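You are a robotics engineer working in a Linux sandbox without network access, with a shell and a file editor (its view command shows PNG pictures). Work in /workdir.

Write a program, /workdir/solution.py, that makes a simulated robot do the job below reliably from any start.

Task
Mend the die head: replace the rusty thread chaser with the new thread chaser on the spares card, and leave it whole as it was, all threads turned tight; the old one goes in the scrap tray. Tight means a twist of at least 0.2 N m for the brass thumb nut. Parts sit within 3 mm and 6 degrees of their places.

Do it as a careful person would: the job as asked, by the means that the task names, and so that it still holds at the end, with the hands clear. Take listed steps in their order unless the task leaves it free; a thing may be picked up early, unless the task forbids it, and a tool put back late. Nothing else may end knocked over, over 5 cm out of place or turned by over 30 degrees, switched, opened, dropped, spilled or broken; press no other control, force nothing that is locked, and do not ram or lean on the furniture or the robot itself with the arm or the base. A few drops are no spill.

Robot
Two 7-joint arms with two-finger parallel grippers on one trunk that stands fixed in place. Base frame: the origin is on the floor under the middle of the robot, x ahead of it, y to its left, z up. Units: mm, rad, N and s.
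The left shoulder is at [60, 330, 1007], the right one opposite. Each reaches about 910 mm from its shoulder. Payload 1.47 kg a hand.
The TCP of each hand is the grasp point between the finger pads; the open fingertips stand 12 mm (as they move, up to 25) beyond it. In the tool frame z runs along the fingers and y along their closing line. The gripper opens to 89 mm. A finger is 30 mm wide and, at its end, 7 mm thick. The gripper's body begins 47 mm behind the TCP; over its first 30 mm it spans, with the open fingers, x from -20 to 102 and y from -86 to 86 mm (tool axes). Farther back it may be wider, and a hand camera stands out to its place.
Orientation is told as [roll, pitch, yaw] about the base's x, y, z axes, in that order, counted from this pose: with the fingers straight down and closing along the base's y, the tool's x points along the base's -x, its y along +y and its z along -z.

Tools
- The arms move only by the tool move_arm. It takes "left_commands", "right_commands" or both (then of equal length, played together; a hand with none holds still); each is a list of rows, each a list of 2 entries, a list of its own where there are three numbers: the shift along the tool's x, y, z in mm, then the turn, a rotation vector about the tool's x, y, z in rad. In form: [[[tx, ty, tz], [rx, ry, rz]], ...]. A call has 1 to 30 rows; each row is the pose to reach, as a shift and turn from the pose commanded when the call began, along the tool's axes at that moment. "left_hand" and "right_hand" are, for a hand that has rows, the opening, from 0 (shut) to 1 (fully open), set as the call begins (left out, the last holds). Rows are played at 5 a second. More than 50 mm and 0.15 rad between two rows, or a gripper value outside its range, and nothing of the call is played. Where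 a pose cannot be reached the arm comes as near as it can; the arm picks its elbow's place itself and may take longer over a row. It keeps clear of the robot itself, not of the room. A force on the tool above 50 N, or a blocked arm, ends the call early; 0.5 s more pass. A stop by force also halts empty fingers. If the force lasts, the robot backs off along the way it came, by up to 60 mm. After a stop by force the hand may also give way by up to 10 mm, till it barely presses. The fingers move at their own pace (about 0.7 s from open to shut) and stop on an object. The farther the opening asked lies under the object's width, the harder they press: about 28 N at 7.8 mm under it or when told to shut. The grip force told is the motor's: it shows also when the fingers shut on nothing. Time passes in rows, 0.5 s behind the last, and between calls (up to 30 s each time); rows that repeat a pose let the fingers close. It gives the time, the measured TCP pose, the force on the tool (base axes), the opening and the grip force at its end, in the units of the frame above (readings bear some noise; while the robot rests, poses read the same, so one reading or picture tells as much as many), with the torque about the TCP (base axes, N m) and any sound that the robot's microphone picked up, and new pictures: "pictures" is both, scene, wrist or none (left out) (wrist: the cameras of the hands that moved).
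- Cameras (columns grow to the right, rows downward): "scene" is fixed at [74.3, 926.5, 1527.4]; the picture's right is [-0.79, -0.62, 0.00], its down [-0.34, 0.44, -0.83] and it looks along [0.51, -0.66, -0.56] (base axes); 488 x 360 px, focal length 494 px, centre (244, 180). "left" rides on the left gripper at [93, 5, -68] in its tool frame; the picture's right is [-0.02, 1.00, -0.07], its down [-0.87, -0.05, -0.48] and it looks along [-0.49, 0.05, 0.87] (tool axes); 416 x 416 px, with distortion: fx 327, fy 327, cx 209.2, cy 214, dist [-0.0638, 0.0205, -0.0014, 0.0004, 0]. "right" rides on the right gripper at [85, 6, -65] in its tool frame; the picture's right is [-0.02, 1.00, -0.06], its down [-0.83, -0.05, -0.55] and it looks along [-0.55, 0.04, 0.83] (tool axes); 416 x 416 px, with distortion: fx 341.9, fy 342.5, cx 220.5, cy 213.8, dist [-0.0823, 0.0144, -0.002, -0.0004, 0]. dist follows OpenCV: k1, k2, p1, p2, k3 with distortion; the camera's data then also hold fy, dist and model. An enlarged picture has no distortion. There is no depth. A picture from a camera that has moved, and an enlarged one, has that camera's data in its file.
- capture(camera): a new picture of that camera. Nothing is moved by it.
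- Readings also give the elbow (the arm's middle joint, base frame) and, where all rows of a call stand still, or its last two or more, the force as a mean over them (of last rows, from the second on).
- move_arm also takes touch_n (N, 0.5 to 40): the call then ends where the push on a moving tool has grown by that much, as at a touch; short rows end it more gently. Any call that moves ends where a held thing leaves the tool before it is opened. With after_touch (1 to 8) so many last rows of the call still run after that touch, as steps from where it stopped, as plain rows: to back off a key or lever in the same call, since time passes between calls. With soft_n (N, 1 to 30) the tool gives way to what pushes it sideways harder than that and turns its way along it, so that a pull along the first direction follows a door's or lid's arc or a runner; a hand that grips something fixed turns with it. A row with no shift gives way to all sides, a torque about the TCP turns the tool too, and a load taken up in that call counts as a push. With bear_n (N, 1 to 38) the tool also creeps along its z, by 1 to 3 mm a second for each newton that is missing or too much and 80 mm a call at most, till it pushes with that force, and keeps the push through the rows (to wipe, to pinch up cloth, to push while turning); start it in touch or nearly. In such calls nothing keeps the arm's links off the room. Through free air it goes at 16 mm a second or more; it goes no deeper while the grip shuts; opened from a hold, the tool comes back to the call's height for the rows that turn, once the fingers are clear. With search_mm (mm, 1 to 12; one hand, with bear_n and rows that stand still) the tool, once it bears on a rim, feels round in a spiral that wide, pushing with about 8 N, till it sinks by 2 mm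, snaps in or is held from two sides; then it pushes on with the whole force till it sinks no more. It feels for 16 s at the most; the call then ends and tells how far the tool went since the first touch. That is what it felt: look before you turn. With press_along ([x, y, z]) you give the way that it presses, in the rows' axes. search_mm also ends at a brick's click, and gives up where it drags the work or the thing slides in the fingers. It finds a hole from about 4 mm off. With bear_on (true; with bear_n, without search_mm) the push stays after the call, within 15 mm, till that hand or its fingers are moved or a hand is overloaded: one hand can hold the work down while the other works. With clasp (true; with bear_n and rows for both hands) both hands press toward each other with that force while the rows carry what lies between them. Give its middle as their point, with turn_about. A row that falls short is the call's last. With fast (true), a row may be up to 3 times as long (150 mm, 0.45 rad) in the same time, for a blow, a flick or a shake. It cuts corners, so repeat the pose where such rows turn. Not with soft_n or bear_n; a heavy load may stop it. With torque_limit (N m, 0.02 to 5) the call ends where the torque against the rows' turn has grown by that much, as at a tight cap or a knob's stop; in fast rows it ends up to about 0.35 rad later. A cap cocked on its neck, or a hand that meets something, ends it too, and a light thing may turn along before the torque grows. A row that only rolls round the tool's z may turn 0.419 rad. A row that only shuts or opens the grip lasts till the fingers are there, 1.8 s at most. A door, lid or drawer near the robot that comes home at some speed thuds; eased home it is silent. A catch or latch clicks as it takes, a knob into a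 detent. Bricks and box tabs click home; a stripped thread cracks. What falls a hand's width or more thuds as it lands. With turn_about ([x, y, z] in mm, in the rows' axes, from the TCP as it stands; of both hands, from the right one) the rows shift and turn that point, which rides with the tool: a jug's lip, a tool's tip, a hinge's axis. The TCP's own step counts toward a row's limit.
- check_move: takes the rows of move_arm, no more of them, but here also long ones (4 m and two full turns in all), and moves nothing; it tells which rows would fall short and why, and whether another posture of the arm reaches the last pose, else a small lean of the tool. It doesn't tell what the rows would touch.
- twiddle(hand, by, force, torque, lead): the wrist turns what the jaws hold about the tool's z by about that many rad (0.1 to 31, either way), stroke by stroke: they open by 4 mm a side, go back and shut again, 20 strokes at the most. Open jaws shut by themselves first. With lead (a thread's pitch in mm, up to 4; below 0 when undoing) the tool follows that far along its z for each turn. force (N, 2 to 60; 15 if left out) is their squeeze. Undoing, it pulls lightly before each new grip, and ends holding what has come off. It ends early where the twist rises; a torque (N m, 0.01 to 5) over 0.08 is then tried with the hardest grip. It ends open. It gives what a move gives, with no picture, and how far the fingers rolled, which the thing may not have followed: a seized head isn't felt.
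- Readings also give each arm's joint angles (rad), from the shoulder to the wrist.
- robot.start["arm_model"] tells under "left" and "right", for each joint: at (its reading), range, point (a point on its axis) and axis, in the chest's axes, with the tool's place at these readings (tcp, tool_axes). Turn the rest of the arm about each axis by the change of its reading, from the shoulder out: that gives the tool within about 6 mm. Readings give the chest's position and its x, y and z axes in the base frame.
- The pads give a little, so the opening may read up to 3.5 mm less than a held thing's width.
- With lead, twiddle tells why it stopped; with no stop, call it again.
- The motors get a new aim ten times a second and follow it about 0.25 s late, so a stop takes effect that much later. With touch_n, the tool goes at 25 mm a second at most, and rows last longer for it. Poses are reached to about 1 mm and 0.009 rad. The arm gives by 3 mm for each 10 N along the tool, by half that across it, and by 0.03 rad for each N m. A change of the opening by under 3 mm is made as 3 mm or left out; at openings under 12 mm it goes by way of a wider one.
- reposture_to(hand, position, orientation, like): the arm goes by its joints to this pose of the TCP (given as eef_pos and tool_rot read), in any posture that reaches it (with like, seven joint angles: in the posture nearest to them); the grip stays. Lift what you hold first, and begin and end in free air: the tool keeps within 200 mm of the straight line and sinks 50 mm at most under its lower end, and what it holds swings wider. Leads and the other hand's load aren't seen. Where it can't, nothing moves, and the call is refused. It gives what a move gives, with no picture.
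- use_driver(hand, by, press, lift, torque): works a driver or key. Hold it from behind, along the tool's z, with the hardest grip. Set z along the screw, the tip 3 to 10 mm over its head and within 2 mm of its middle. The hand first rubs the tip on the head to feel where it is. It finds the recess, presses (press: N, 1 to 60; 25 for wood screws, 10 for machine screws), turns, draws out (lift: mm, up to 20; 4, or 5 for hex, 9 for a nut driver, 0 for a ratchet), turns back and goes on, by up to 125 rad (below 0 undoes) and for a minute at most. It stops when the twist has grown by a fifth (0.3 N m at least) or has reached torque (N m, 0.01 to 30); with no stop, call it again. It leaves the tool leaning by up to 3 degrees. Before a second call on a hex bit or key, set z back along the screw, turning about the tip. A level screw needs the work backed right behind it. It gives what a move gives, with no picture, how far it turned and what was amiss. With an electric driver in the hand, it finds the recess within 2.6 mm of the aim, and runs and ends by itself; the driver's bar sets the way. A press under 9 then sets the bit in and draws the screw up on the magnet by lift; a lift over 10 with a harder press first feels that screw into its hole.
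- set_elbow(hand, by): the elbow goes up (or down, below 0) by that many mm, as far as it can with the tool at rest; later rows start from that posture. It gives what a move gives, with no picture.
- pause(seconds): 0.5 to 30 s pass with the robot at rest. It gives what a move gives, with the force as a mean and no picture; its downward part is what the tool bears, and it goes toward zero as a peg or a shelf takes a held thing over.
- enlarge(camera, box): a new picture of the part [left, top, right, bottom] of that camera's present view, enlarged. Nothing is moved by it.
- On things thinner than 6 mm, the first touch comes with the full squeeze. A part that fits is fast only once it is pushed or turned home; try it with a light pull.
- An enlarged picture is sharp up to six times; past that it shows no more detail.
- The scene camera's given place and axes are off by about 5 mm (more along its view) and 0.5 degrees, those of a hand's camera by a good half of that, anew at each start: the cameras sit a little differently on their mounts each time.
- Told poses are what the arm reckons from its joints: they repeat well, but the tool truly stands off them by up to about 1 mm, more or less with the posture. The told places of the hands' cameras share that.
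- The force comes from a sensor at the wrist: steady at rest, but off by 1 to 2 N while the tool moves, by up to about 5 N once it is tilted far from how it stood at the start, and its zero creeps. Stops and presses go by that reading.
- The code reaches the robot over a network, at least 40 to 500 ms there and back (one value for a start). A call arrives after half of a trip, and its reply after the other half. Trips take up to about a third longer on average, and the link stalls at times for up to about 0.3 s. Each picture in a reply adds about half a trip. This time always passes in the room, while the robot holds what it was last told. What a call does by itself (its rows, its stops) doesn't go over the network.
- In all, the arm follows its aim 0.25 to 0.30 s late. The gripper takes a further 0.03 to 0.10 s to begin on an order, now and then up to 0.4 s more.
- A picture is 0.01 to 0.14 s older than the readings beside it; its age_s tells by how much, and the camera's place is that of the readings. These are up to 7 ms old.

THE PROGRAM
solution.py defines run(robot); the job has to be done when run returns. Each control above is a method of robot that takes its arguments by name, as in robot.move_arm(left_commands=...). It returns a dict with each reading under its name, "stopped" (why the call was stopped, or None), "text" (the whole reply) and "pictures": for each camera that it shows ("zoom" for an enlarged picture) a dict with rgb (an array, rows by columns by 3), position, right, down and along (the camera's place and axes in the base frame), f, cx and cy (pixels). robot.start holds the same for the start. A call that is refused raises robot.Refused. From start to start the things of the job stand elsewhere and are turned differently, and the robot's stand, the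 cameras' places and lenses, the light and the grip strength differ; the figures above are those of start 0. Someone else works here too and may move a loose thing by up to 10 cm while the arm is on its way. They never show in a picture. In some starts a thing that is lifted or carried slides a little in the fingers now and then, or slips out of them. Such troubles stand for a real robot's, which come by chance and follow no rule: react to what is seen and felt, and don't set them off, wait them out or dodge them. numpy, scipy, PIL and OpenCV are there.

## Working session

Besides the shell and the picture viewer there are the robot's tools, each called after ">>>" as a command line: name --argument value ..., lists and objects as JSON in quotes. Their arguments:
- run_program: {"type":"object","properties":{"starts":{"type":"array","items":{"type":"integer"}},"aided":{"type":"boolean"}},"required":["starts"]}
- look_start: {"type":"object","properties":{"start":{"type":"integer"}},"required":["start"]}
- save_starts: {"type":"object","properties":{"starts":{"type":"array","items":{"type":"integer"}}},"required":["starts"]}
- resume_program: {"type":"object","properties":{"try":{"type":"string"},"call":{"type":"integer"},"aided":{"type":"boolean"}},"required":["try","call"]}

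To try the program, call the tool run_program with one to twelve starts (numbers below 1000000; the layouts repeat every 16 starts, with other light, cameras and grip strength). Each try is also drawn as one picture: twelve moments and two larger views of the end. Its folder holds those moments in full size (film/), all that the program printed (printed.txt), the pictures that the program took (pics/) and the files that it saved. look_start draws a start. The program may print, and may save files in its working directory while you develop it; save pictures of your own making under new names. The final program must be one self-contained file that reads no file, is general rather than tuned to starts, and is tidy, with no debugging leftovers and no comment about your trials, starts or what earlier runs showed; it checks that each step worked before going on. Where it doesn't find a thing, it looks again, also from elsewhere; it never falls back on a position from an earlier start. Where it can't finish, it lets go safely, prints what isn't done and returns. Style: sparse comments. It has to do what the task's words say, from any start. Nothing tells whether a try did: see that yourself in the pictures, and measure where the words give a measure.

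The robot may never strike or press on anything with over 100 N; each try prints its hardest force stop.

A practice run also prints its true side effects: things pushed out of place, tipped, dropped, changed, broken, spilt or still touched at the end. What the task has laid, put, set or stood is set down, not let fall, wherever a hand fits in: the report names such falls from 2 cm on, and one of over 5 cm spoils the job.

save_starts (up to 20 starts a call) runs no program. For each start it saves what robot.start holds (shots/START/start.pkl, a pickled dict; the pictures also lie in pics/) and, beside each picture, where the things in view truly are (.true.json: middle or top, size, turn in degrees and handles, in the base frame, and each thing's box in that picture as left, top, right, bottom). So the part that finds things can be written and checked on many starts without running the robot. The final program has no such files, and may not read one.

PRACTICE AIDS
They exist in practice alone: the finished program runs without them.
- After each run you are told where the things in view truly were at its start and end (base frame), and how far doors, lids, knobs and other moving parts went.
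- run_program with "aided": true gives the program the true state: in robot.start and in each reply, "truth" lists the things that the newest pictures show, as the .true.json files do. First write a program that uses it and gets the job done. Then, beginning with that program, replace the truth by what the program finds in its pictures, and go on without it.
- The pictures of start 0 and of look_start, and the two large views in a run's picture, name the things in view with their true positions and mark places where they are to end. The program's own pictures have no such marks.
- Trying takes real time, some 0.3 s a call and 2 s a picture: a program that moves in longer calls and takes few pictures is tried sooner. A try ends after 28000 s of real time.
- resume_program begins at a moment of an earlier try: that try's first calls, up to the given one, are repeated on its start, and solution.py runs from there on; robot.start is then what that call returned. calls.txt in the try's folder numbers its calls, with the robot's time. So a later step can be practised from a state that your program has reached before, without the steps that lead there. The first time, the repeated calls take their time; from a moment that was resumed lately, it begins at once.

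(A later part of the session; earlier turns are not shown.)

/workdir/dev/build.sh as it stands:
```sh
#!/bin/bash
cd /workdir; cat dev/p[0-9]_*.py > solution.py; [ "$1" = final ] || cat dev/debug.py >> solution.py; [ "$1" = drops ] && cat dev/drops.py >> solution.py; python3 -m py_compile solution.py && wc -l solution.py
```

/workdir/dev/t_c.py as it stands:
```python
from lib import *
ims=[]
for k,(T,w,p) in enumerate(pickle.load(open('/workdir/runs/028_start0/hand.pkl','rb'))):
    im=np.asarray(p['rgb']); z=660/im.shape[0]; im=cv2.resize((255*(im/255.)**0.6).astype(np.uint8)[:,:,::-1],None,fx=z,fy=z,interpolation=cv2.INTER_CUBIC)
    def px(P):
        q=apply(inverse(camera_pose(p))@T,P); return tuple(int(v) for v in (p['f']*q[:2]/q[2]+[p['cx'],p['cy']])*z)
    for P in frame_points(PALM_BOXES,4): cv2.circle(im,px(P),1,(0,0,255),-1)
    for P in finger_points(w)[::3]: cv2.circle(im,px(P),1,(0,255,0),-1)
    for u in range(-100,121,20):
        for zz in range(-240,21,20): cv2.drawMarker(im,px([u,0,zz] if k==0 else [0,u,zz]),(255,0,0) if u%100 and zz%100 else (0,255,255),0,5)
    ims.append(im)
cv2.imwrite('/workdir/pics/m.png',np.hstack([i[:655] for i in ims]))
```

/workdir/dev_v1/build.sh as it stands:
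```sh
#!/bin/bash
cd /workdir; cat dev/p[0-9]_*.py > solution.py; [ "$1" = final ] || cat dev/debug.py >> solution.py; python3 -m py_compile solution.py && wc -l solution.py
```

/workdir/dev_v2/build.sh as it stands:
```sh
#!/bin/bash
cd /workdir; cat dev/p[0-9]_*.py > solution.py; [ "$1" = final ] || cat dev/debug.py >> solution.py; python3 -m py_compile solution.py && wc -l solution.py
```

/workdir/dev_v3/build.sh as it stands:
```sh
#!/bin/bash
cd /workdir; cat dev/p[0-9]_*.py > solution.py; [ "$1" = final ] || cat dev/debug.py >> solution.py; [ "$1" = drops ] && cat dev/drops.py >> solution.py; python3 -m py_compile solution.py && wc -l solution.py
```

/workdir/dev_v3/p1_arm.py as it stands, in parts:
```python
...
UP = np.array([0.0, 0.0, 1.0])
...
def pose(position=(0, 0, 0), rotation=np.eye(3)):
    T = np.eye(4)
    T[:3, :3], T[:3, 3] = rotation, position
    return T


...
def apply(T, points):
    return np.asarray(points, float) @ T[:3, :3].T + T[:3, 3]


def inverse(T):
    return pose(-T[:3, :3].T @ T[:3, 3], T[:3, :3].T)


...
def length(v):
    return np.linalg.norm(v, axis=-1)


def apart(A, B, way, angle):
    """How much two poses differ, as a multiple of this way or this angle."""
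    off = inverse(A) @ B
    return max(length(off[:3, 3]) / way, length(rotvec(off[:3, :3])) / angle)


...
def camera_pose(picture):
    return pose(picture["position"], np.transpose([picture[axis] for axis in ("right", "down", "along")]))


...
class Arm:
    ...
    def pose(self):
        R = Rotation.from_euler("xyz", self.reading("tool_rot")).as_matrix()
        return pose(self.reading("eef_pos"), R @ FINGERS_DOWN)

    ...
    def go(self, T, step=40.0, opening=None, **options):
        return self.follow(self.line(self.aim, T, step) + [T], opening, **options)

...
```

View /workdir/pics/m.png

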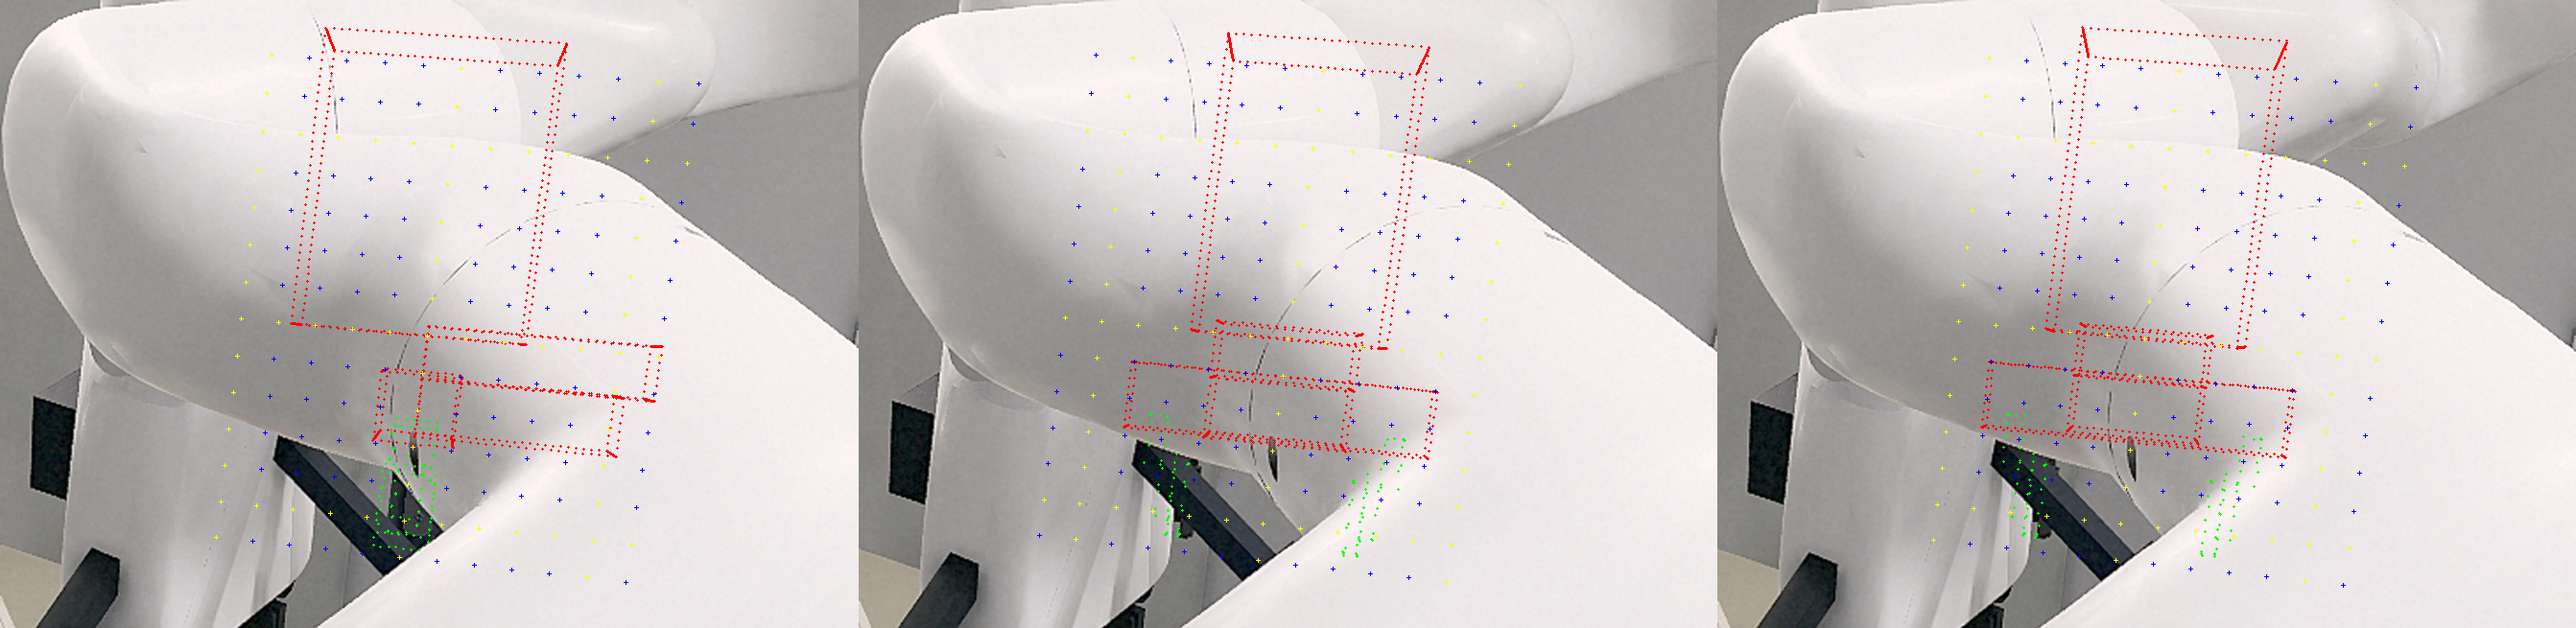

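```bash
cd /workdir && cat dev/p1_arm.py > solution.py && cat >> solution.py <<'E'


def run(robot):
    import pickle
    arms=[Arm(robot,"left"),Arm(robot,"right")]
    cam=robot.start["pictures"]["scene"]; C=camera_pose(cam); out=[]
    a=min(arms,key=lambda a:length(a.pose[:3,3]-C[:3,3]))
    p=a.pose[:3,3]+[20,0,-30]; ray=p+[0,0,100]-C[:3,3]; ray/=length(ray)
    z=-UP+0.6*ray*ray[2]; z/=length(z); ray=ray-z*(z@ray); ray/=length(ray)
    for y in (-ray,ray,np.cross(z,-ray),np.cross(z,ray)):
        T=pose(p,np.c_[np.cross(y,z),y,z]); a.go(T); a.go(T)
        q=apply(inverse(C),apply(a.pose,[0,0,-90])); c=cam["f"]*q[:2]/q[2]+[cam["cx"],cam["cy"]]; r=cam["f"]*140/q[2]
        pic=robot.enlarge(camera="scene",box=[int(max(v,0)) for v in np.r_[c-r,c+r]])["pictures"]["zoom"]
        out.append((a.pose,a.opening,dict(pic))); print(a.side,apart(a.pose,T,1,.01))
    pickle.dump(out,open("hand.pkl","wb"))
E
```

```text
(no output)
```

>>> run_program --starts '[7]' --aided true

```text
start 7: the program crashed; ended at 7 s after 3 calls; force stops 0; side effects: none; picture: runs/029_start7/film.png
truly, at the start (base frame, mm): die head body middle [651.0, -39.0, 767.0], turned -78.0 degrees; thread chaser middle [637.0, -61.0, 773.0], turned -123.0 degrees; thread chaser middle [693.0, -236.0, 748.0], turned -124.0 degrees; die head cover middle [651.0, -39.0, 793.0], turned -78.0 degrees; brass thumb nut middle [643.0, -1.0, 804.0], turned 178.0 degrees; brass thumb nut middle [660.0, -77.0, 802.0], turned 35.0 degrees; rusty thread chaser middle [665.0, -17.0, 773.0], turned 57.0 degrees; scrap tray top [613.0, 252.0, 741.0], turned -109.0 degrees; spares card middle [673.0, -163.0, 740.0], turned -75.0 degrees; leaflet middle [892.0, -37.0, 872.0],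 turned -86.0 degrees; scrap tray middle [613.0, 252.0, 749.0], turned -109.0 degrees
truly, at the end (base frame, mm): die head body middle [651.0, -39.0, 767.0], turned -78.0 degrees; thread chaser middle [637.0, -61.0, 773.0], turned -123.0 degrees; thread chaser middle [693.0, -236.0, 748.0], turned -124.0 degrees; die head cover middle [651.0, -39.0, 793.0], turned -78.0 degrees; brass thumb nut middle [643.0, -1.0, 804.0], turned 178.0 degrees; brass thumb nut middle [660.0, -77.0, 802.0], turned 35.0 degrees; rusty thread chaser middle [665.0, -17.0, 773.0], turned 57.0 degrees; scrap tray top [613.0, 252.0, 741.0], turned -109.0 degrees; spares card middle [673.0, -163.0, 740.0], turned -75.0 degrees; scrap tray middle [613.0, 252.0, 749.0], turned -109.0 degrees; leaflet middle [892.0, -37.0, 872.0], turned -86.0 degrees
Traceback (most recent call last):
  File "solution.py", line 240, in run
    pic=robot.enlarge(camera="scene",box=[int(max(v,0)) for v in np.r_[c-r,c+r]])["pictures"]["zoom"]
        ~~~~~~~~~~~~~^^^^^^^^^^^^^^^^^^^^^^^^^^^^^^^^^^^^^^^^^^^^^^^^^^^^^^^^^^^^
Refused: 495 is not a number from 0 to 360
```

```bash
cd /workdir/dev && ./build.sh && sed -i 's/028_start0/029_start7/; s/660\/im.shape\[0\]/500\/im.shape[1]/; s/k==0/k<2/; s/i\[:655\] for i in ims/i[:min(len(j) for j in ims)] for i in ims/' t_c.py && python3 t_c.py
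```

```text
1914 solution.pyTraceback (most recent call last):
  File "/workdir/dev/t_c.py", line 3, in <module>
    for k,(T,w,p) in enumerate(pickle.load(open('/workdir/runs/029_start7/hand.pkl','rb'))):
                                           ~~~~^^^^^^^^^^^^^^^^^^^^^^^^^^^^^^^^^^^^^^^^^^
FileNotFoundError: [Errno 2] No such file or directory: '/workdir/runs/029_start7/hand.pkl'
```

View /workdir/pics/m.png

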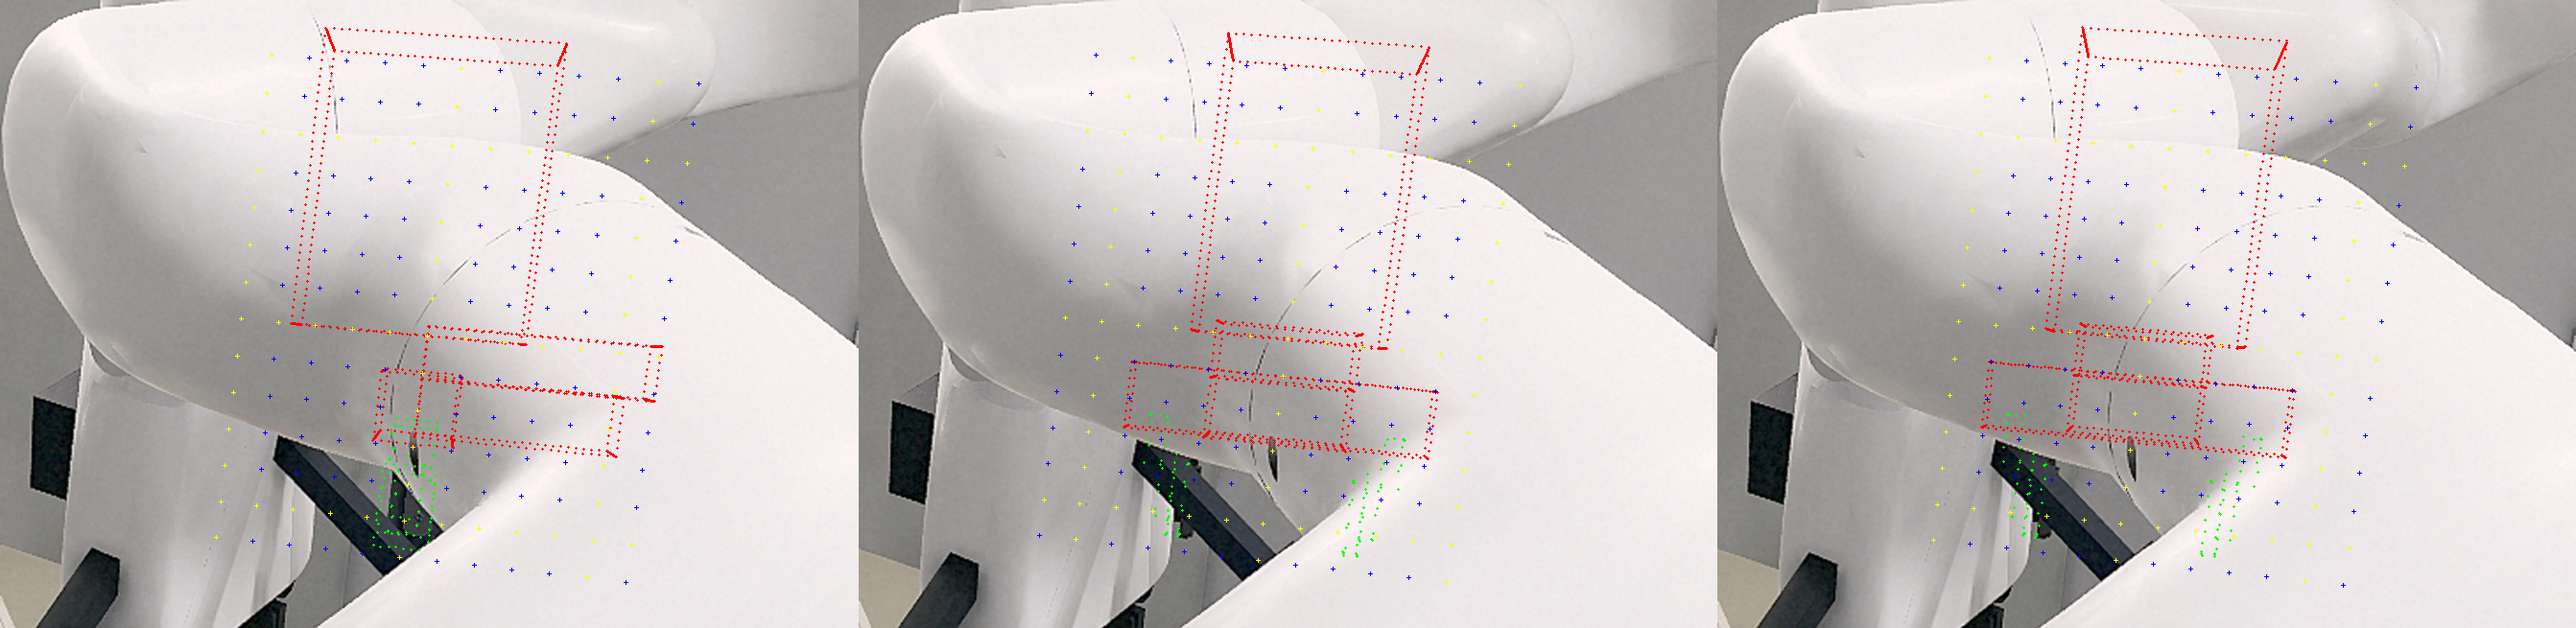

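```bash
cd /workdir && cat dev/p1_arm.py > solution.py && cat >> solution.py <<'E'


def run(robot):
    import pickle
    arms=[Arm(robot,"left"),Arm(robot,"right")]
    cam=robot.start["pictures"]["scene"]; C=camera_pose(cam); out=[]
    a=max(arms,key=lambda a:length(a.pose[:3,3]-C[:3,3]))
    p=a.pose[:3,3]+[50,0,-110]; ray=p+[0,0,100]-C[:3,3]; ray/=length(ray)
    z=-UP+0.8*ray*ray[2]; z/=length(z); ray=ray-z*(z@ray); ray/=length(ray)
    for y in (-ray,ray,np.cross(z,-ray),np.cross(z,ray)):
        T=pose(p,np.c_[np.cross(y,z),y,z]); a.go(T); a.go(T)
        q=apply(inverse(C),apply(a.pose,[0,0,-90])); c=cam["f"]*q[:2]/q[2]+[cam["cx"],cam["cy"]]; r=cam["f"]*140/q[2]
        pic=robot.enlarge(camera="scene",box=[int(v) for v in np.clip(np.r_[c-r,c+r],0,[488,360,488,360])])["pictures"]["zoom"]
        out.append((a.pose,a.opening,dict(pic))); print(a.side,apart(a.pose,T,1,.01))
    pickle.dump(out,open("hand.pkl","wb"))
E
```

```text
(no output)
```

>>> run_program --starts '[7]' --aided true

```text
start 7: the program ran to its end; ended at 25 s after 12 calls; force stops 0; side effects: none; picture: runs/030_start7/film.png
truly, at the start (base frame, mm): die head body middle [651.0, -39.0, 767.0], turned -78.0 degrees; thread chaser middle [637.0, -61.0, 773.0], turned -123.0 degrees; thread chaser middle [693.0, -236.0, 748.0], turned -124.0 degrees; die head cover middle [651.0, -39.0, 793.0], turned -78.0 degrees; brass thumb nut middle [643.0, -1.0, 804.0], turned 178.0 degrees; brass thumb nut middle [660.0, -77.0, 802.0], turned 35.0 degrees; rusty thread chaser middle [665.0, -17.0, 773.0], turned 57.0 degrees; scrap tray top [613.0, 252.0, 741.0], turned -109.0 degrees; spares card middle [673.0, -163.0, 740.0], turned -75.0 degrees; leaflet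 middle [892.0, -37.0, 872.0], turned -86.0 degrees; scrap tray middle [613.0, 252.0, 749.0], turned -109.0 degrees
truly, at the end (base frame, mm): die head body middle [651.0, -39.0, 767.0], turned -78.0 degrees; thread chaser middle [637.0, -61.0, 773.0], turned -123.0 degrees; thread chaser middle [673.0, -53.0, 773.0], turned -33.0 degrees; thread chaser middle [693.0, -236.0, 748.0], turned -124.0 degrees; die head cover middle [651.0, -39.0, 793.0], turned -78.0 degrees; brass thumb nut middle [643.0, -1.0, 804.0], turned 178.0 degrees; brass thumb nut middle [660.0, -77.0, 802.0], turned 35.0 degrees; scrap tray top [613.0, 252.0, 741.0], turned -109.0 degrees; spares card middle [673.0, -163.0, 740.0], turned -75.0 degrees; leaflet middle [892.0, -37.0, 872.0], turned -86.0 degrees; scrap tray middle [613.0, 252.0, 749.0], turned -109.0 degrees
right 0.37991751720968353
right 0.6403124237431889
right 0.5261251338305356
right 0.6557438524300684
```

```bash
cd /workdir/dev && ./build.sh && sed -i 's/029_start7/030_start7/' t_c.py && python3 t_c.py && echo ok
```

```text
1914 solution.py
ok
```

```bash
cd /workdir/dev; ls; wc -l p*.py; cat p1_arm.py p2_shapes.py
```

```text
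base.py
build.sh
cases.py
data.py
debug.py
drops.py
e1.py
ed.py
lib.py
look.py
mont.py
mounts.pkl
ov.sh
p1_arm.py
p2_shapes.py
p3_vision.py
p4_scene.py
p5_hands.py
p6_job.py
pk.py
show.py
t_a.py
t_b.py
t_c.py
t_ch.py
t_col.py
t_disc.py
t_find.py
t_fing.py
t_fing2.py
t_fing3.py
t_flip.py
t_geo.py
t_map.py
t_open.py
t_plan.py
unused.py
  227 p1_arm.py
  309 p2_shapes.py
  267 p3_vision.py
  312 p4_scene.py
  424 p5_hands.py
  315 p6_job.py
    8 pk.py
 1862 total
"""Mends the die head: nuts and cover off, rusty chaser out, new chaser in, cover and nuts on."""
from copy import copy
from functools import cached_property, partial
from itertools import chain, islice, product, starmap
from typing import NamedTuple

import cv2
import numpy as np
from scipy import ndimage
from scipy.spatial.transform import Rotation

UP = np.array([0.0, 0.0, 1.0])
FINGERS_DOWN = np.diag([-1.0, 1.0, -1.0])
STILL = [[[0, 0, 0], [0, 0, 0]]]
FULL_OPENING = 88.9
USUAL_BENCH_HEIGHT = 740.0  # only aims the first look
TRAVEL_HEIGHT = 132.0
LEANS = (0, 0.12, -0.12, 0.25, -0.25, 0.4, -0.4, -0.6)
YAWS = np.arange(12) * np.pi / 6
TIGHT = 0.2
MOUNT_DOUBT = np.array([2.5, 2.5, 3.5, 0.005, 0.005, 0.005])


class Trouble(Exception):
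    """A step did not work."""


class Missing(Trouble):
    """A thing was looked for everywhere in vain."""


# ---------------------------------------------------------------- geometry

def pose(position=(0, 0, 0), rotation=np.eye(3)):
    T = np.eye(4)
    T[:3, :3], T[:3, 3] = rotation, position
    return T


def turn(x=0.0, y=0.0, z=0.0):
    return cv2.Rodrigues(np.array([x, y, z], float))[0]


def upright(x, y, z, yaw=0.0):
    return pose((x, y, z), turn(z=yaw))


def pivot(point, rotation):
    return pose(point - rotation @ point, rotation)


def shifted(T, by):
    return pose(T[:3, 3] + by, T[:3, :3])


def apply(T, points):
    return np.asarray(points, float) @ T[:3, :3].T + T[:3, 3]


def inverse(T):
    return pose(-T[:3, :3].T @ T[:3, 3], T[:3, :3].T)


def wrap(angle):
    return (angle + np.pi) % (2 * np.pi) - np.pi


def heading(T):
    return np.arctan2(T[1, 0], T[0, 0])


def tilt_of(T):
    return np.arccos(np.clip(T[2, 2], -1, 1))


def swing_between(a, b):
    """The shortest turn from one direction to another, as a rotation vector."""
    axis = np.cross(a, b)
    return axis / max(length(axis), 1e-9) * np.arctan2(length(axis), np.dot(a, b))


def rotvec(R):
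    return Rotation.from_matrix(R).as_rotvec()


def length(v):
    return np.linalg.norm(v, axis=-1)


def apart(A, B, way, angle):
    """How much two poses differ, as a multiple of this way or this angle."""
    off = inverse(A) @ B
    return max(length(off[:3, 3]) / way, length(rotvec(off[:3, :3])) / angle)


def hand_axes(yaw, lean=0.0):
    """Fingers down, leaning about the closing line toward the camera's side."""
    return turn(z=yaw) @ turn(y=-lean) @ FINGERS_DOWN


def camera_pose(picture):
    return pose(picture["position"], np.transpose([picture[axis] for axis in ("right", "down", "along")]))


def tip_reach(opening):
    """How far the fingertips stand beyond the TCP."""
    return np.sqrt(55.0 ** 2 - (opening / 2 - 9.0) ** 2) - 30.0


# ---------------------------------------------------------------- arms

class Arm:
    REST_POSTURE = np.array([-1.95, 0.85, 2.25, 2.32, -0.65, 1.46, -2.27])

    def __init__(self, robot, side):
        self.robot, self.side = robot, side
        self.sign = 1 if side == "left" else -1
        self.shoulder = np.array([60.0, 330.0 * self.sign, 1007.0])
        self.rest = pose((410, 340 * self.sign, 1000), hand_axes(0.3 * self.sign))
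        self.reply = robot.start
        self.aim = self.pose
        self.lens = robot.start["pictures"][side]
        self.bracket = inverse(self.pose) @ camera_pose(self.lens)
        self.mount = np.zeros(6)

    def reading(self, name):
        return np.array(self.reply[f"{self.side}_{name}"], float)

    @property
    def pose(self):
        R = Rotation.from_euler("xyz", self.reading("tool_rot")).as_matrix()
        return pose(self.reading("eef_pos"), R @ FINGERS_DOWN)

    @property
    def opening(self):
        return float(self.reading("width"))

    @property
    def at_rest(self):
        return apart(self.aim, self.rest, 10, 0.1) < 1

    def split(self, T):
        """The tool's tilt and its yaw, counted so that the wrist never has to pass its stop."""
        tilt = swing_between(-UP, T[:3, 2])
        yaw = heading(turn(*tilt).T @ T[:3, :3] @ FINGERS_DOWN)
        return tilt, self.sign * ((self.sign * yaw + 1.25) % (2 * np.pi) - 1.25)

    def spare_reach(self, T, rolled=True):
        """Millimetres of arm left at this pose; below zero it is out of reach."""
        hub = T[:3, 3] - 247 * T[:3, 2]
        home = T[:3, :3].T @ (self.shoulder - hub)
        roll = (self.sign * np.arctan2(home[1], home[0]) + 0.2) % (2 * np.pi) - 0.2
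        if roll > 4.6 and rolled:
            return -100.0
        link = self.sign * max(roll, 0.15)
        wrist = hub + T[:3, :3] @ [76 * np.cos(link), 76 * np.sin(link), 0]
        return 641 - length(wrist - self.shoulder)

    def line(self, start, end, step=40.0):
        (tilt0, yaw0), (tilt1, yaw1) = self.split(start), self.split(end)
        shift = end[:3, 3] - start[:3, 3]
        swing = np.hypot(length(tilt1 - tilt0), yaw1 - yaw0)
        count = int(np.ceil(max(length(shift) / step, swing / 0.12, 1)))
        return [pose(start[:3, 3] + k * shift, turn(*(tilt0 + k * (tilt1 - tilt0))) @ hand_axes(yaw0 + k * (yaw1 - yaw0)))
                for k in np.arange(1, count + 1) / count]

    def play(self, rows, opening=None, **options):
        """One call of move_arm; gives the reason if it ended early."""
        options[self.side + "_commands"] = rows
        if opening is not None:
            options[self.side + "_hand"] = float(np.clip(opening / FULL_OPENING, 0, 1))
        self.reply = self.robot.move_arm(**options)
        self.aim = self.aim @ pose(rows[-1][0], turn(*rows[-1][1]))
        if self.reply["stopped"] or "bear_n" in options or apart(self.aim, self.pose, 6, 0.04) > 1:
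            self.aim = self.pose
        return self.reply["stopped"]

    def follow(self, path, opening=None, **options):
        for first in range(0, len(path), 30):
            steps = [inverse(self.aim) @ T for T in path[first:first + 30]]
            stop = self.play([[T[:3, 3].tolist(), rotvec(T[:3, :3]).tolist()] for T in steps], opening, **options)
            if stop:
                return stop
        return None

    def go(self, T, step=40.0, opening=None, **options):
        return self.follow(self.line(self.aim, T, step) + [T], opening, **options)

    def shift(self, by, step=40.0, **options):
        return self.go(shifted(self.aim, by), step, **options)

    def grip(self, opening):
        self.play(STILL, opening)

    def settle(self, T, tolerance=0.4):
        """Goes to a pose close by and takes out what error remains."""
        stop = self.follow(self.line(self.aim, T, 3.5) + [T] * 3, touch_n=5)
        for _ in range(3):
            if stop or apart(self.pose, T, 1, 0.02) < tolerance:
                break
            error = inverse(self.pose) @ T
            stop = self.follow([self.aim @ pose(0.6 * error[:3, 3], turn(*0.6 * rotvec(error[:3, :3])))] * 3, touch_n=5)
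        if not stop:
            self.aim = T
        return stop

    def touch_down(self, expected, beyond=4.0):
        """Sinks until the tool meets something, gently over the last part of the expected way."""
        fast = max(expected - 4, 0)
        depths = np.r_[np.linspace(0, fast, int(fast / 5) + 2)[1:], np.arange(fast + 1, expected + beyond + 1)]
        return self.follow([shifted(self.aim, -depth * UP) for depth in depths], touch_n=3.5)

    def lift_elbow(self):
        """Keeps the elbow from sagging inward."""
        joints = self.reading("joint angles")
        if joints[1] > 0 and joints[2] < -0.5:
            self.reply = self.robot.set_elbow(hand=self.side, by=200)

    def unwind(self):
        """Goes to the rest pose, in a posture that leaves all joints room for the work over the bench."""
        if abs(self.reading("joint angles") - self.REST_POSTURE).max() > 0.25:
            try:
                self.reply = self.robot.reposture_to(hand=self.side, position=self.rest[:3, 3].tolist(),
                                                     orientation=[0, 0, 0.3 * self.sign], like=self.REST_POSTURE.tolist())
                self.aim = self.pose
            except self.robot.Refused:
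                self.go(self.rest)


# ---------------------------------------------------------------- shapes

def circle(radius, x=0.0, y=0.0):
    angles = np.linspace(0, 2 * np.pi, int(np.clip(3 * radius, 16, 72)), endpoint=False)
    return np.c_[x + radius * np.cos(angles), y + radius * np.sin(angles)]


def rectangle(x0, x1, y0, y1):
    return np.array([[x0, y0], [x1, y0], [x1, y1], [x0, y1]], float)


def level(outline, z):
    return np.c_[outline, np.full(len(outline), float(z))]


def pieces(lines, step=1.5):
    """Cuts straight lines into short pieces, as an array of their two ends."""
    cut = [np.zeros((0, 2, 3))]
    for a, b in lines:
        points = np.linspace(a, b, max(int(length(np.subtract(b, a)) / step), 1) + 1)
        cut.append(np.stack([points[:-1], points[1:]], 1))
    return np.concatenate(cut)


def loop(outline, z):
    corners = level(outline, z)
    return pieces(zip(corners, np.roll(corners, -1, 0)))


class Prism:
    """A convex solid: a counter-clockwise outline between two heights."""

    def __init__(self, outline, low, high):
        self.outline, self.low, self.high = outline, low, high
        sides = np.roll(outline, -1, 0) - outline
        normals = level(sides[:, ::-1] * [1, -1] / length(sides)[:, None], 0)
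        self.normals = np.r_[normals, [UP, -UP]]
        self.offsets = np.r_[(normals[:, :2] * outline).sum(1), high, -low]
        self.corners = np.r_[level(outline, low), level(outline, high)]

    def beyond(self, points):
        return points @ self.normals.T - self.offsets

    def gap(self, points):
        return self.beyond(points).max(-1)

    def hides(self, points, eye, slack=-0.15):
        start, end = self.beyond(points) - slack, self.beyond(eye) - slack
        crossing = start / np.where(start == end, 1e-9, start - end)
        enter = np.where(start >= end, crossing, 0).max(-1)
        leave = np.where(start < end, crossing, 1).min(-1)
        return enter < leave

    @cached_property
    def rims(self):
        return np.r_[loop(self.outline, self.low), loop(self.outline, self.high)]

    def edges(self, eye):
        facing = self.beyond(eye)[:-2] > 0
        sharp = (facing != np.roll(facing, 1)) | (len(self.outline) == 4)
        return np.r_[self.rims, pieces(([*p, self.low], [*p, self.high]) for p in self.outline[sharp])]


class Thing:
    """Solids and further edges at a pose; sizes are nominal and multiplied by scale."""

    def __init__(self, name, solids, marks=(), place=None):
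        self.name, self.solids, self.marks, self.pose, self.scale = name, solids, list(marks), place, 1.0
        self.corners = np.concatenate([solid.corners for solid in solids])
        self.rims = np.concatenate([solid.rims[::6, 0] for solid in solids])
        self.centre, self.size = (self.corners.min(0) + self.corners.max(0)) / 2, np.ptp(self.corners, axis=0)

    def at(self, place):
        twin = copy(self)
        twin.pose = place
        return twin

    def around(self, middle, rotation):
        return self.at(pose(middle - rotation @ self.centre * self.scale, rotation))

    @property
    def position(self):
        return self.pose[:3, 3]

    @property
    def axes(self):
        return self.pose[:3, :3]

    @property
    def middle(self):
        return self.world(self.centre)

    @property
    def heights(self):
        return self.world(self.corners)[:, 2]

    def world(self, points):
        return apply(self.pose, np.asarray(points, float) * self.scale)

    def local(self, points):
        return apply(inverse(self.pose), points) / self.scale

    def gap(self, points):
        points = self.local(points)
        return np.min([solid.gap(points) for solid in self.solids], 0) * self.scale

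    def hides(self, points, eye, slack=-0.15):
        points, eye = self.local(points), self.local(eye)
        return np.any([solid.hides(points, eye, slack) for solid in self.solids], 0)

    def edges(self, eye):
        eye = self.local(eye)
        return self.world(np.concatenate([solid.edges(eye) for solid in self.solids] + self.marks))


class Fingers(Thing):
    # Outline of one finger as its camera sees it; y counts from the pad, z from the tip.
    OUTLINE = np.array([[[15.65, 6.93, -4], [15.65, 6.93, -12]], [[15.1, 2.5, -1.97], [15.1, 6.5, -1.97]],
                        [[6.15, 10, -10.1], [6.15, 13, -10.1]], [[7.6, 13.92, -16], [7.6, 13.92, -30]],
                        [[-10, 0.1, -1.3], [10, 0.1, -1.3]], [[-14.95, 0.1, -5], [-14.95, 0.1, -25]]])

    def __init__(self, tool, opening):
        pad, tip = opening / 2, tip_reach(opening)
        blocks = [(15, 0, 7, tip - 43, tip), (8, 7, 13.5, tip - 50, tip - 9), (11, 2, 22, tip - 60, tip - 38),
                  (11, 10, 60 - pad / 2, tip - 80, tip - 48)]
        solids = [Prism(rectangle(-x, x, *sorted([side * (pad + y0), side * (pad + y1)])), z0, z1)
                  for x, y0, y1, z0, z1 in blocks for side in (-1, 1)]
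        outline = pieces(self.OUTLINE + [0, pad, tip], 1.0)
        super().__init__("fingers", solids, [outline, outline * [1, -1, 1]], tool)

    def edges(self, eye):
        return self.world(np.concatenate(self.marks))


def frame_points(boxes, step):
    """Points along the edges of boxes, each given by two opposite corners."""
    lines = []
    for low, high in boxes:
        corners = np.array(list(product(*zip(low, high))), float)
        lines += [(a, b) for a, b in product(corners, corners) if np.sum(a != b) == 1 and np.sum(b - a) > 0]
    return np.unique(pieces(lines, step).reshape(-1, 3), axis=0)


FINGER_BOXES = np.array([[(-14, 0, -40), (14, 7, -1)], [(-7, 7, -45), (7, 14, -10)], [(-11, 14, -65), (11, 23, -39)]])
PALM_BOXES = np.array([[(-20, -80, -80), (20, 80, -45)], [(0, -35, -77), (103, 35, -47)], [(0, -35, -105), (118, 35, -77)],
                       [(-70, -50, -250), (50, 50, -100)]])
FINGER_POINTS = frame_points(FINGER_BOXES, 4)
PALM_POINTS = np.r_[frame_points(PALM_BOXES, 30), level(circle(115), -260)[::3]]


def finger_points(opening):
    finger = FINGER_POINTS + [0, opening / 2, tip_reach(opening)]
    return np.r_[finger, finger * [1, -1, 1]]


def hand_points(opening):
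    return np.r_[finger_points(opening), PALM_POINTS]


# Nominal sizes of the die head's parts in mm; their common scale is measured.
STUD_OFFSET, STUD_TOP, BODY_TOP, BODY_RADIUS = 39.1, 61.1, 37.75, 48.8
POCKET_OFFSET, POCKET_FLOOR, BORE_RADIUS = 28.4, 25.7, 10.65
POCKET = rectangle(-15.05, 15.05, -6.2, 6.2)
CHASER_WIDTH, CHASER_HEIGHT = 11.6, 21.5
COVER_RADIUS, COVER_THICKNESS, BOSS_RADIUS, BOSS_TOP = 48.8, 5.8, 19.55, 17.7
NUT_RADIUS, NUT_HEIGHT, PITCH = 13.5, 23.6, 1.25
TRAY_FLOOR, TRAY_HEIGHT, CARD_THICKNESS = 4.0, 24.5, 6.0
COVER_SEAT = POCKET_FLOOR + CHASER_HEIGHT
NUT_SEAT = COVER_SEAT + COVER_THICKNESS


def make_body():
    solids = [Prism(rectangle(-54.8, 54.8, -54.8, 54.8), 0, 12.9), Prism(circle(BODY_RADIUS), 12.9, 37)]
    marks = [loop(circle(4.5, x, y), 12.9) for x in (-45.1, 45.1) for y in (-45.1, 45.1)]
    marks += [loop(circle(48), BODY_TOP), loop(circle(BORE_RADIUS), BODY_TOP)]
    for x in (-STUD_OFFSET, STUD_OFFSET):
        solids.append(Prism(circle(3.8, x), BODY_TOP, STUD_TOP - 1))
        marks.append(loop(circle(3, x), STUD_TOP))
    return Thing("die head", solids, marks)


def make_tray(x, y, place):
    walls = [side * rectangle(*wall) for wall in ((x - 4, x, 7 - y, y - 7), (7 - x, x - 7, y - 4, y)) for side in (-1, 1)]
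    floor = Prism(rectangle(3 - x, x - 3, 3 - y, y - 3), 0, TRAY_FLOOR)
    return Thing("scrap tray", [floor] + [Prism(wall, 0, TRAY_HEIGHT) for wall in walls], place=place)


def make_card(x, y, place):
    return Thing("spares card", [Prism(rectangle(-x, x, -y, y), 0, CARD_THICKNESS)], place=place)


class Grasp(NamedTuple):
    tool: np.ndarray  # in the part's frame
    width: float
    opening: float
    stance: np.ndarray  # in which the part can be set down from it
    hold: float = 6.0  # how far the pads reach over what they pinch


class Pinch:
    """A pair of faces to grip: the point between them, axes with y as the closing line, their distance and half their size."""

    def __init__(self, point, axes, width, half):
        self.point, self.axes, self.width = np.array(point, float), axes, width
        self.face = np.array(list(product(*(np.linspace(-h, h, int(0.8 * h) + 1) for h in half)))) @ axes[:, ::2].T


class Part(Thing):
    """A thing to be handled.

    pinches: where it can be gripped; the first is the usual one.
    nip, play: how far above its foot the fingertips stay then, and how much wider than the part they open.
    stances: the rotations in which it can rest, from upright to upside down.
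    likenesses: the turns after which it looks much the same."""

    def __init__(self, name, colour, solids, marks=(), *, pinches, nip, play, stances, likenesses):
        super().__init__(name, solids, marks)
        self.colour, self.pinches, self.nip, self.play, self.stances, self.likenesses = colour, pinches, nip, play, stances, likenesses
        self.radius = length(self.corners[:, :2]).max()
        self.is_round = len(solids[0].outline) > 4

    @property
    def stance(self):
        """The stance nearest to the present pose."""
        if self.is_round:
            return min(self.stances, key=lambda stance: abs(tilt_of(stance) - tilt_of(self.pose)))
        return max(self.stances, key=lambda stance: stance[2] @ self.axes[2])

    @property
    def askew(self):
        """The turn that would bring the part to rest in that stance."""
        if self.is_round:
            swing = swing_between(UP, self.axes[:, 2])
            return swing * (tilt_of(self.stance) / max(length(swing), 1e-9) - 1)
        return swing_between(self.axes @ self.stance[2], UP)

    def resting(self, spot, rotation):
        twin = self.around(spot, rotation)
        return shifted(twin.pose, UP * (spot[2] - twin.heights.min()))

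    def placements(self, spot, stance):
        return [self.resting(spot, turn(z=heading(self.pose) + yaw) @ stance) for yaw in YAWS]

    def grasp(self, yaw, lean):
        """The usual grasp, from above."""
        axes, width = hand_axes(yaw, lean), self.pinches[0].width * self.scale
        corner = np.array([11 * np.sign(lean), 0, tip_reach(width) - 4])
        ahead = corner[0] * max(1 - abs(lean) / 0.7, 0)
        tool = pose(turn(z=yaw) @ [-ahead, 0, self.nip * self.scale + 4] - axes @ corner, axes)
        return Grasp(tool, width, width + self.play, self.stances[0])

    def usual_grasps(self, leans=LEANS):
        yaws = YAWS if self.is_round else YAWS[::6]
        return [self.grasp(yaw, lean) for yaw in yaws for lean in leans] if tilt_of(self.pose) < 0.6 else []

    def grasps(self, stance):
        """The grasps that lift the part as it lies and can set it down in this stance."""
        yield from self.usual_grasps() if stance is self.stances[0] else []
        x, y, z = -self.axes[2]
        spins = [0] if not self.is_round else YAWS if abs(z) > 0.9 else [np.arctan2(y, x)]
        for pinch, spin, angle, flip in product(self.pinches, spins, np.arange(0, 6.28, np.pi / 20), (0, np.pi)):
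            axes = turn(z=spin) @ pinch.axes @ turn(y=angle) @ turn(z=flip)
            yield from self.grasps_along(pinch, axes, stance @ turn(z=-spin))

    def grasps_along(self, pinch, axes, stance):
        """With these tool axes: the grasp that holds best, and those that take least room on one side or another."""
        ups = np.array([self.axes[2], stance[2]])
        rise, width, point = (ups @ axes).T, pinch.width * self.scale, pinch.point * self.scale
        if rise[2].max() > -0.35 or abs(rise[1]).max() > 0.6:
            return
        across, deep = np.mgrid[-24:25:1.5, -8:11].reshape(2, -1)
        on_pad, face = np.c_[across, 0 * deep, tip_reach(width) - deep], pinch.face @ axes
        covered = np.minimum(deep[:, None] - face[:, 2], 15 - abs(across[:, None] + face[:, 0])) - 1
        holds = np.sort(np.clip(covered, 0, 6))[:, -4:].mean(1)
        lowest = np.minimum((finger_points(width) @ rise).min(0) - 2, (PALM_POINTS @ rise).min(0) - 7)
        holds *= np.all(ups @ point - on_pad @ rise + lowest > self.scale * (self.corners @ ups.T).min(0), 1)
        merit = np.where(holds > np.clip(0.8 * holds.max(), 0.8, 2.2), holds - 0.03 * (abs(across) + deep), -np.inf)
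        for best in {np.argmax(merit + side * across - lift * deep) for side in (0, -2, 2) for lift in (0, 2)}:
            tool = pose(point - axes @ on_pad[best], axes)
            if np.isfinite(merit[best]) and self.gap(apply(self.pose @ tool, finger_points(width + 2))).min() > 0.5:
                yield Grasp(tool, width, width + 8, stance, holds[best])


def make_cover():
    solids = [Prism(circle(COVER_RADIUS), 0, COVER_THICKNESS), Prism(circle(BOSS_RADIUS), COVER_THICKNESS, BOSS_TOP)]
    marks = [loop(circle(12.1), BOSS_TOP)] + [loop(circle(4.8, x), COVER_THICKNESS) for x in (-STUD_OFFSET, STUD_OFFSET)]
    return Part("cover", "blue", solids, marks, pinches=[Pinch((0, 0, 12), turn(), 2 * BOSS_RADIUS, (0, 5))], nip=7.8, play=11,
                stances=[turn()], likenesses=[upright(0, 0, 0, yaw) for yaw in np.arange(1, 18) * np.pi / 18])


def make_nut():
    solids = [Prism(circle(7.8), 0, 13.7), Prism(circle(NUT_RADIUS), 13.7, NUT_HEIGHT)]
    pinches = [Pinch((0, 0, 18.6), turn(), 2 * NUT_RADIUS, (0, 4)), Pinch((0, 0, 6), turn(), 15.6, (0, 5)),
               Pinch((0, 0, NUT_HEIGHT / 2), turn(x=np.pi / 2), NUT_HEIGHT, (2.5, 2.5))]
    return Part("thumb nut", "brass", solids, pinches=pinches, nip=14.8, play=9,
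                stances=[turn(y=tilt) for tilt in (0, 1.18, np.pi / 2, np.pi)],
                likenesses=[pivot((0, 0, z), turn(y=np.pi)) for z in (NUT_HEIGHT / 2, 18.6)])


def make_chaser(name):
    """The toothed nose points along -x."""
    solids = [Prism(rectangle(-14.4, 14.4, -5.52, 5.52), 0, 21.4), Prism(rectangle(-19.35, -14.1, -5.35, 5.35), 12.7, 21.2)]
    pinches = [Pinch((0, 0, 12), turn(), CHASER_WIDTH, (12, 7.5)), Pinch((-2.5, 0, 16.5), turn(z=np.pi / 2), 34.2, (4, 3)),
               Pinch((0, 0, CHASER_HEIGHT / 2), turn(x=np.pi / 2), CHASER_HEIGHT, (12, 4))]
    return Part(name, "steel", solids, pinches=pinches, nip=13.3, play=3.8,
                stances=[turn(), turn(y=np.pi / 2), turn(x=np.pi / 2), turn(x=-np.pi / 2), turn(x=np.pi)],
                likenesses=[pivot((x, 0, 10.7), turn(*np.pi * axis)) for x in (0, -2.5) for axis in np.eye(3)])
```

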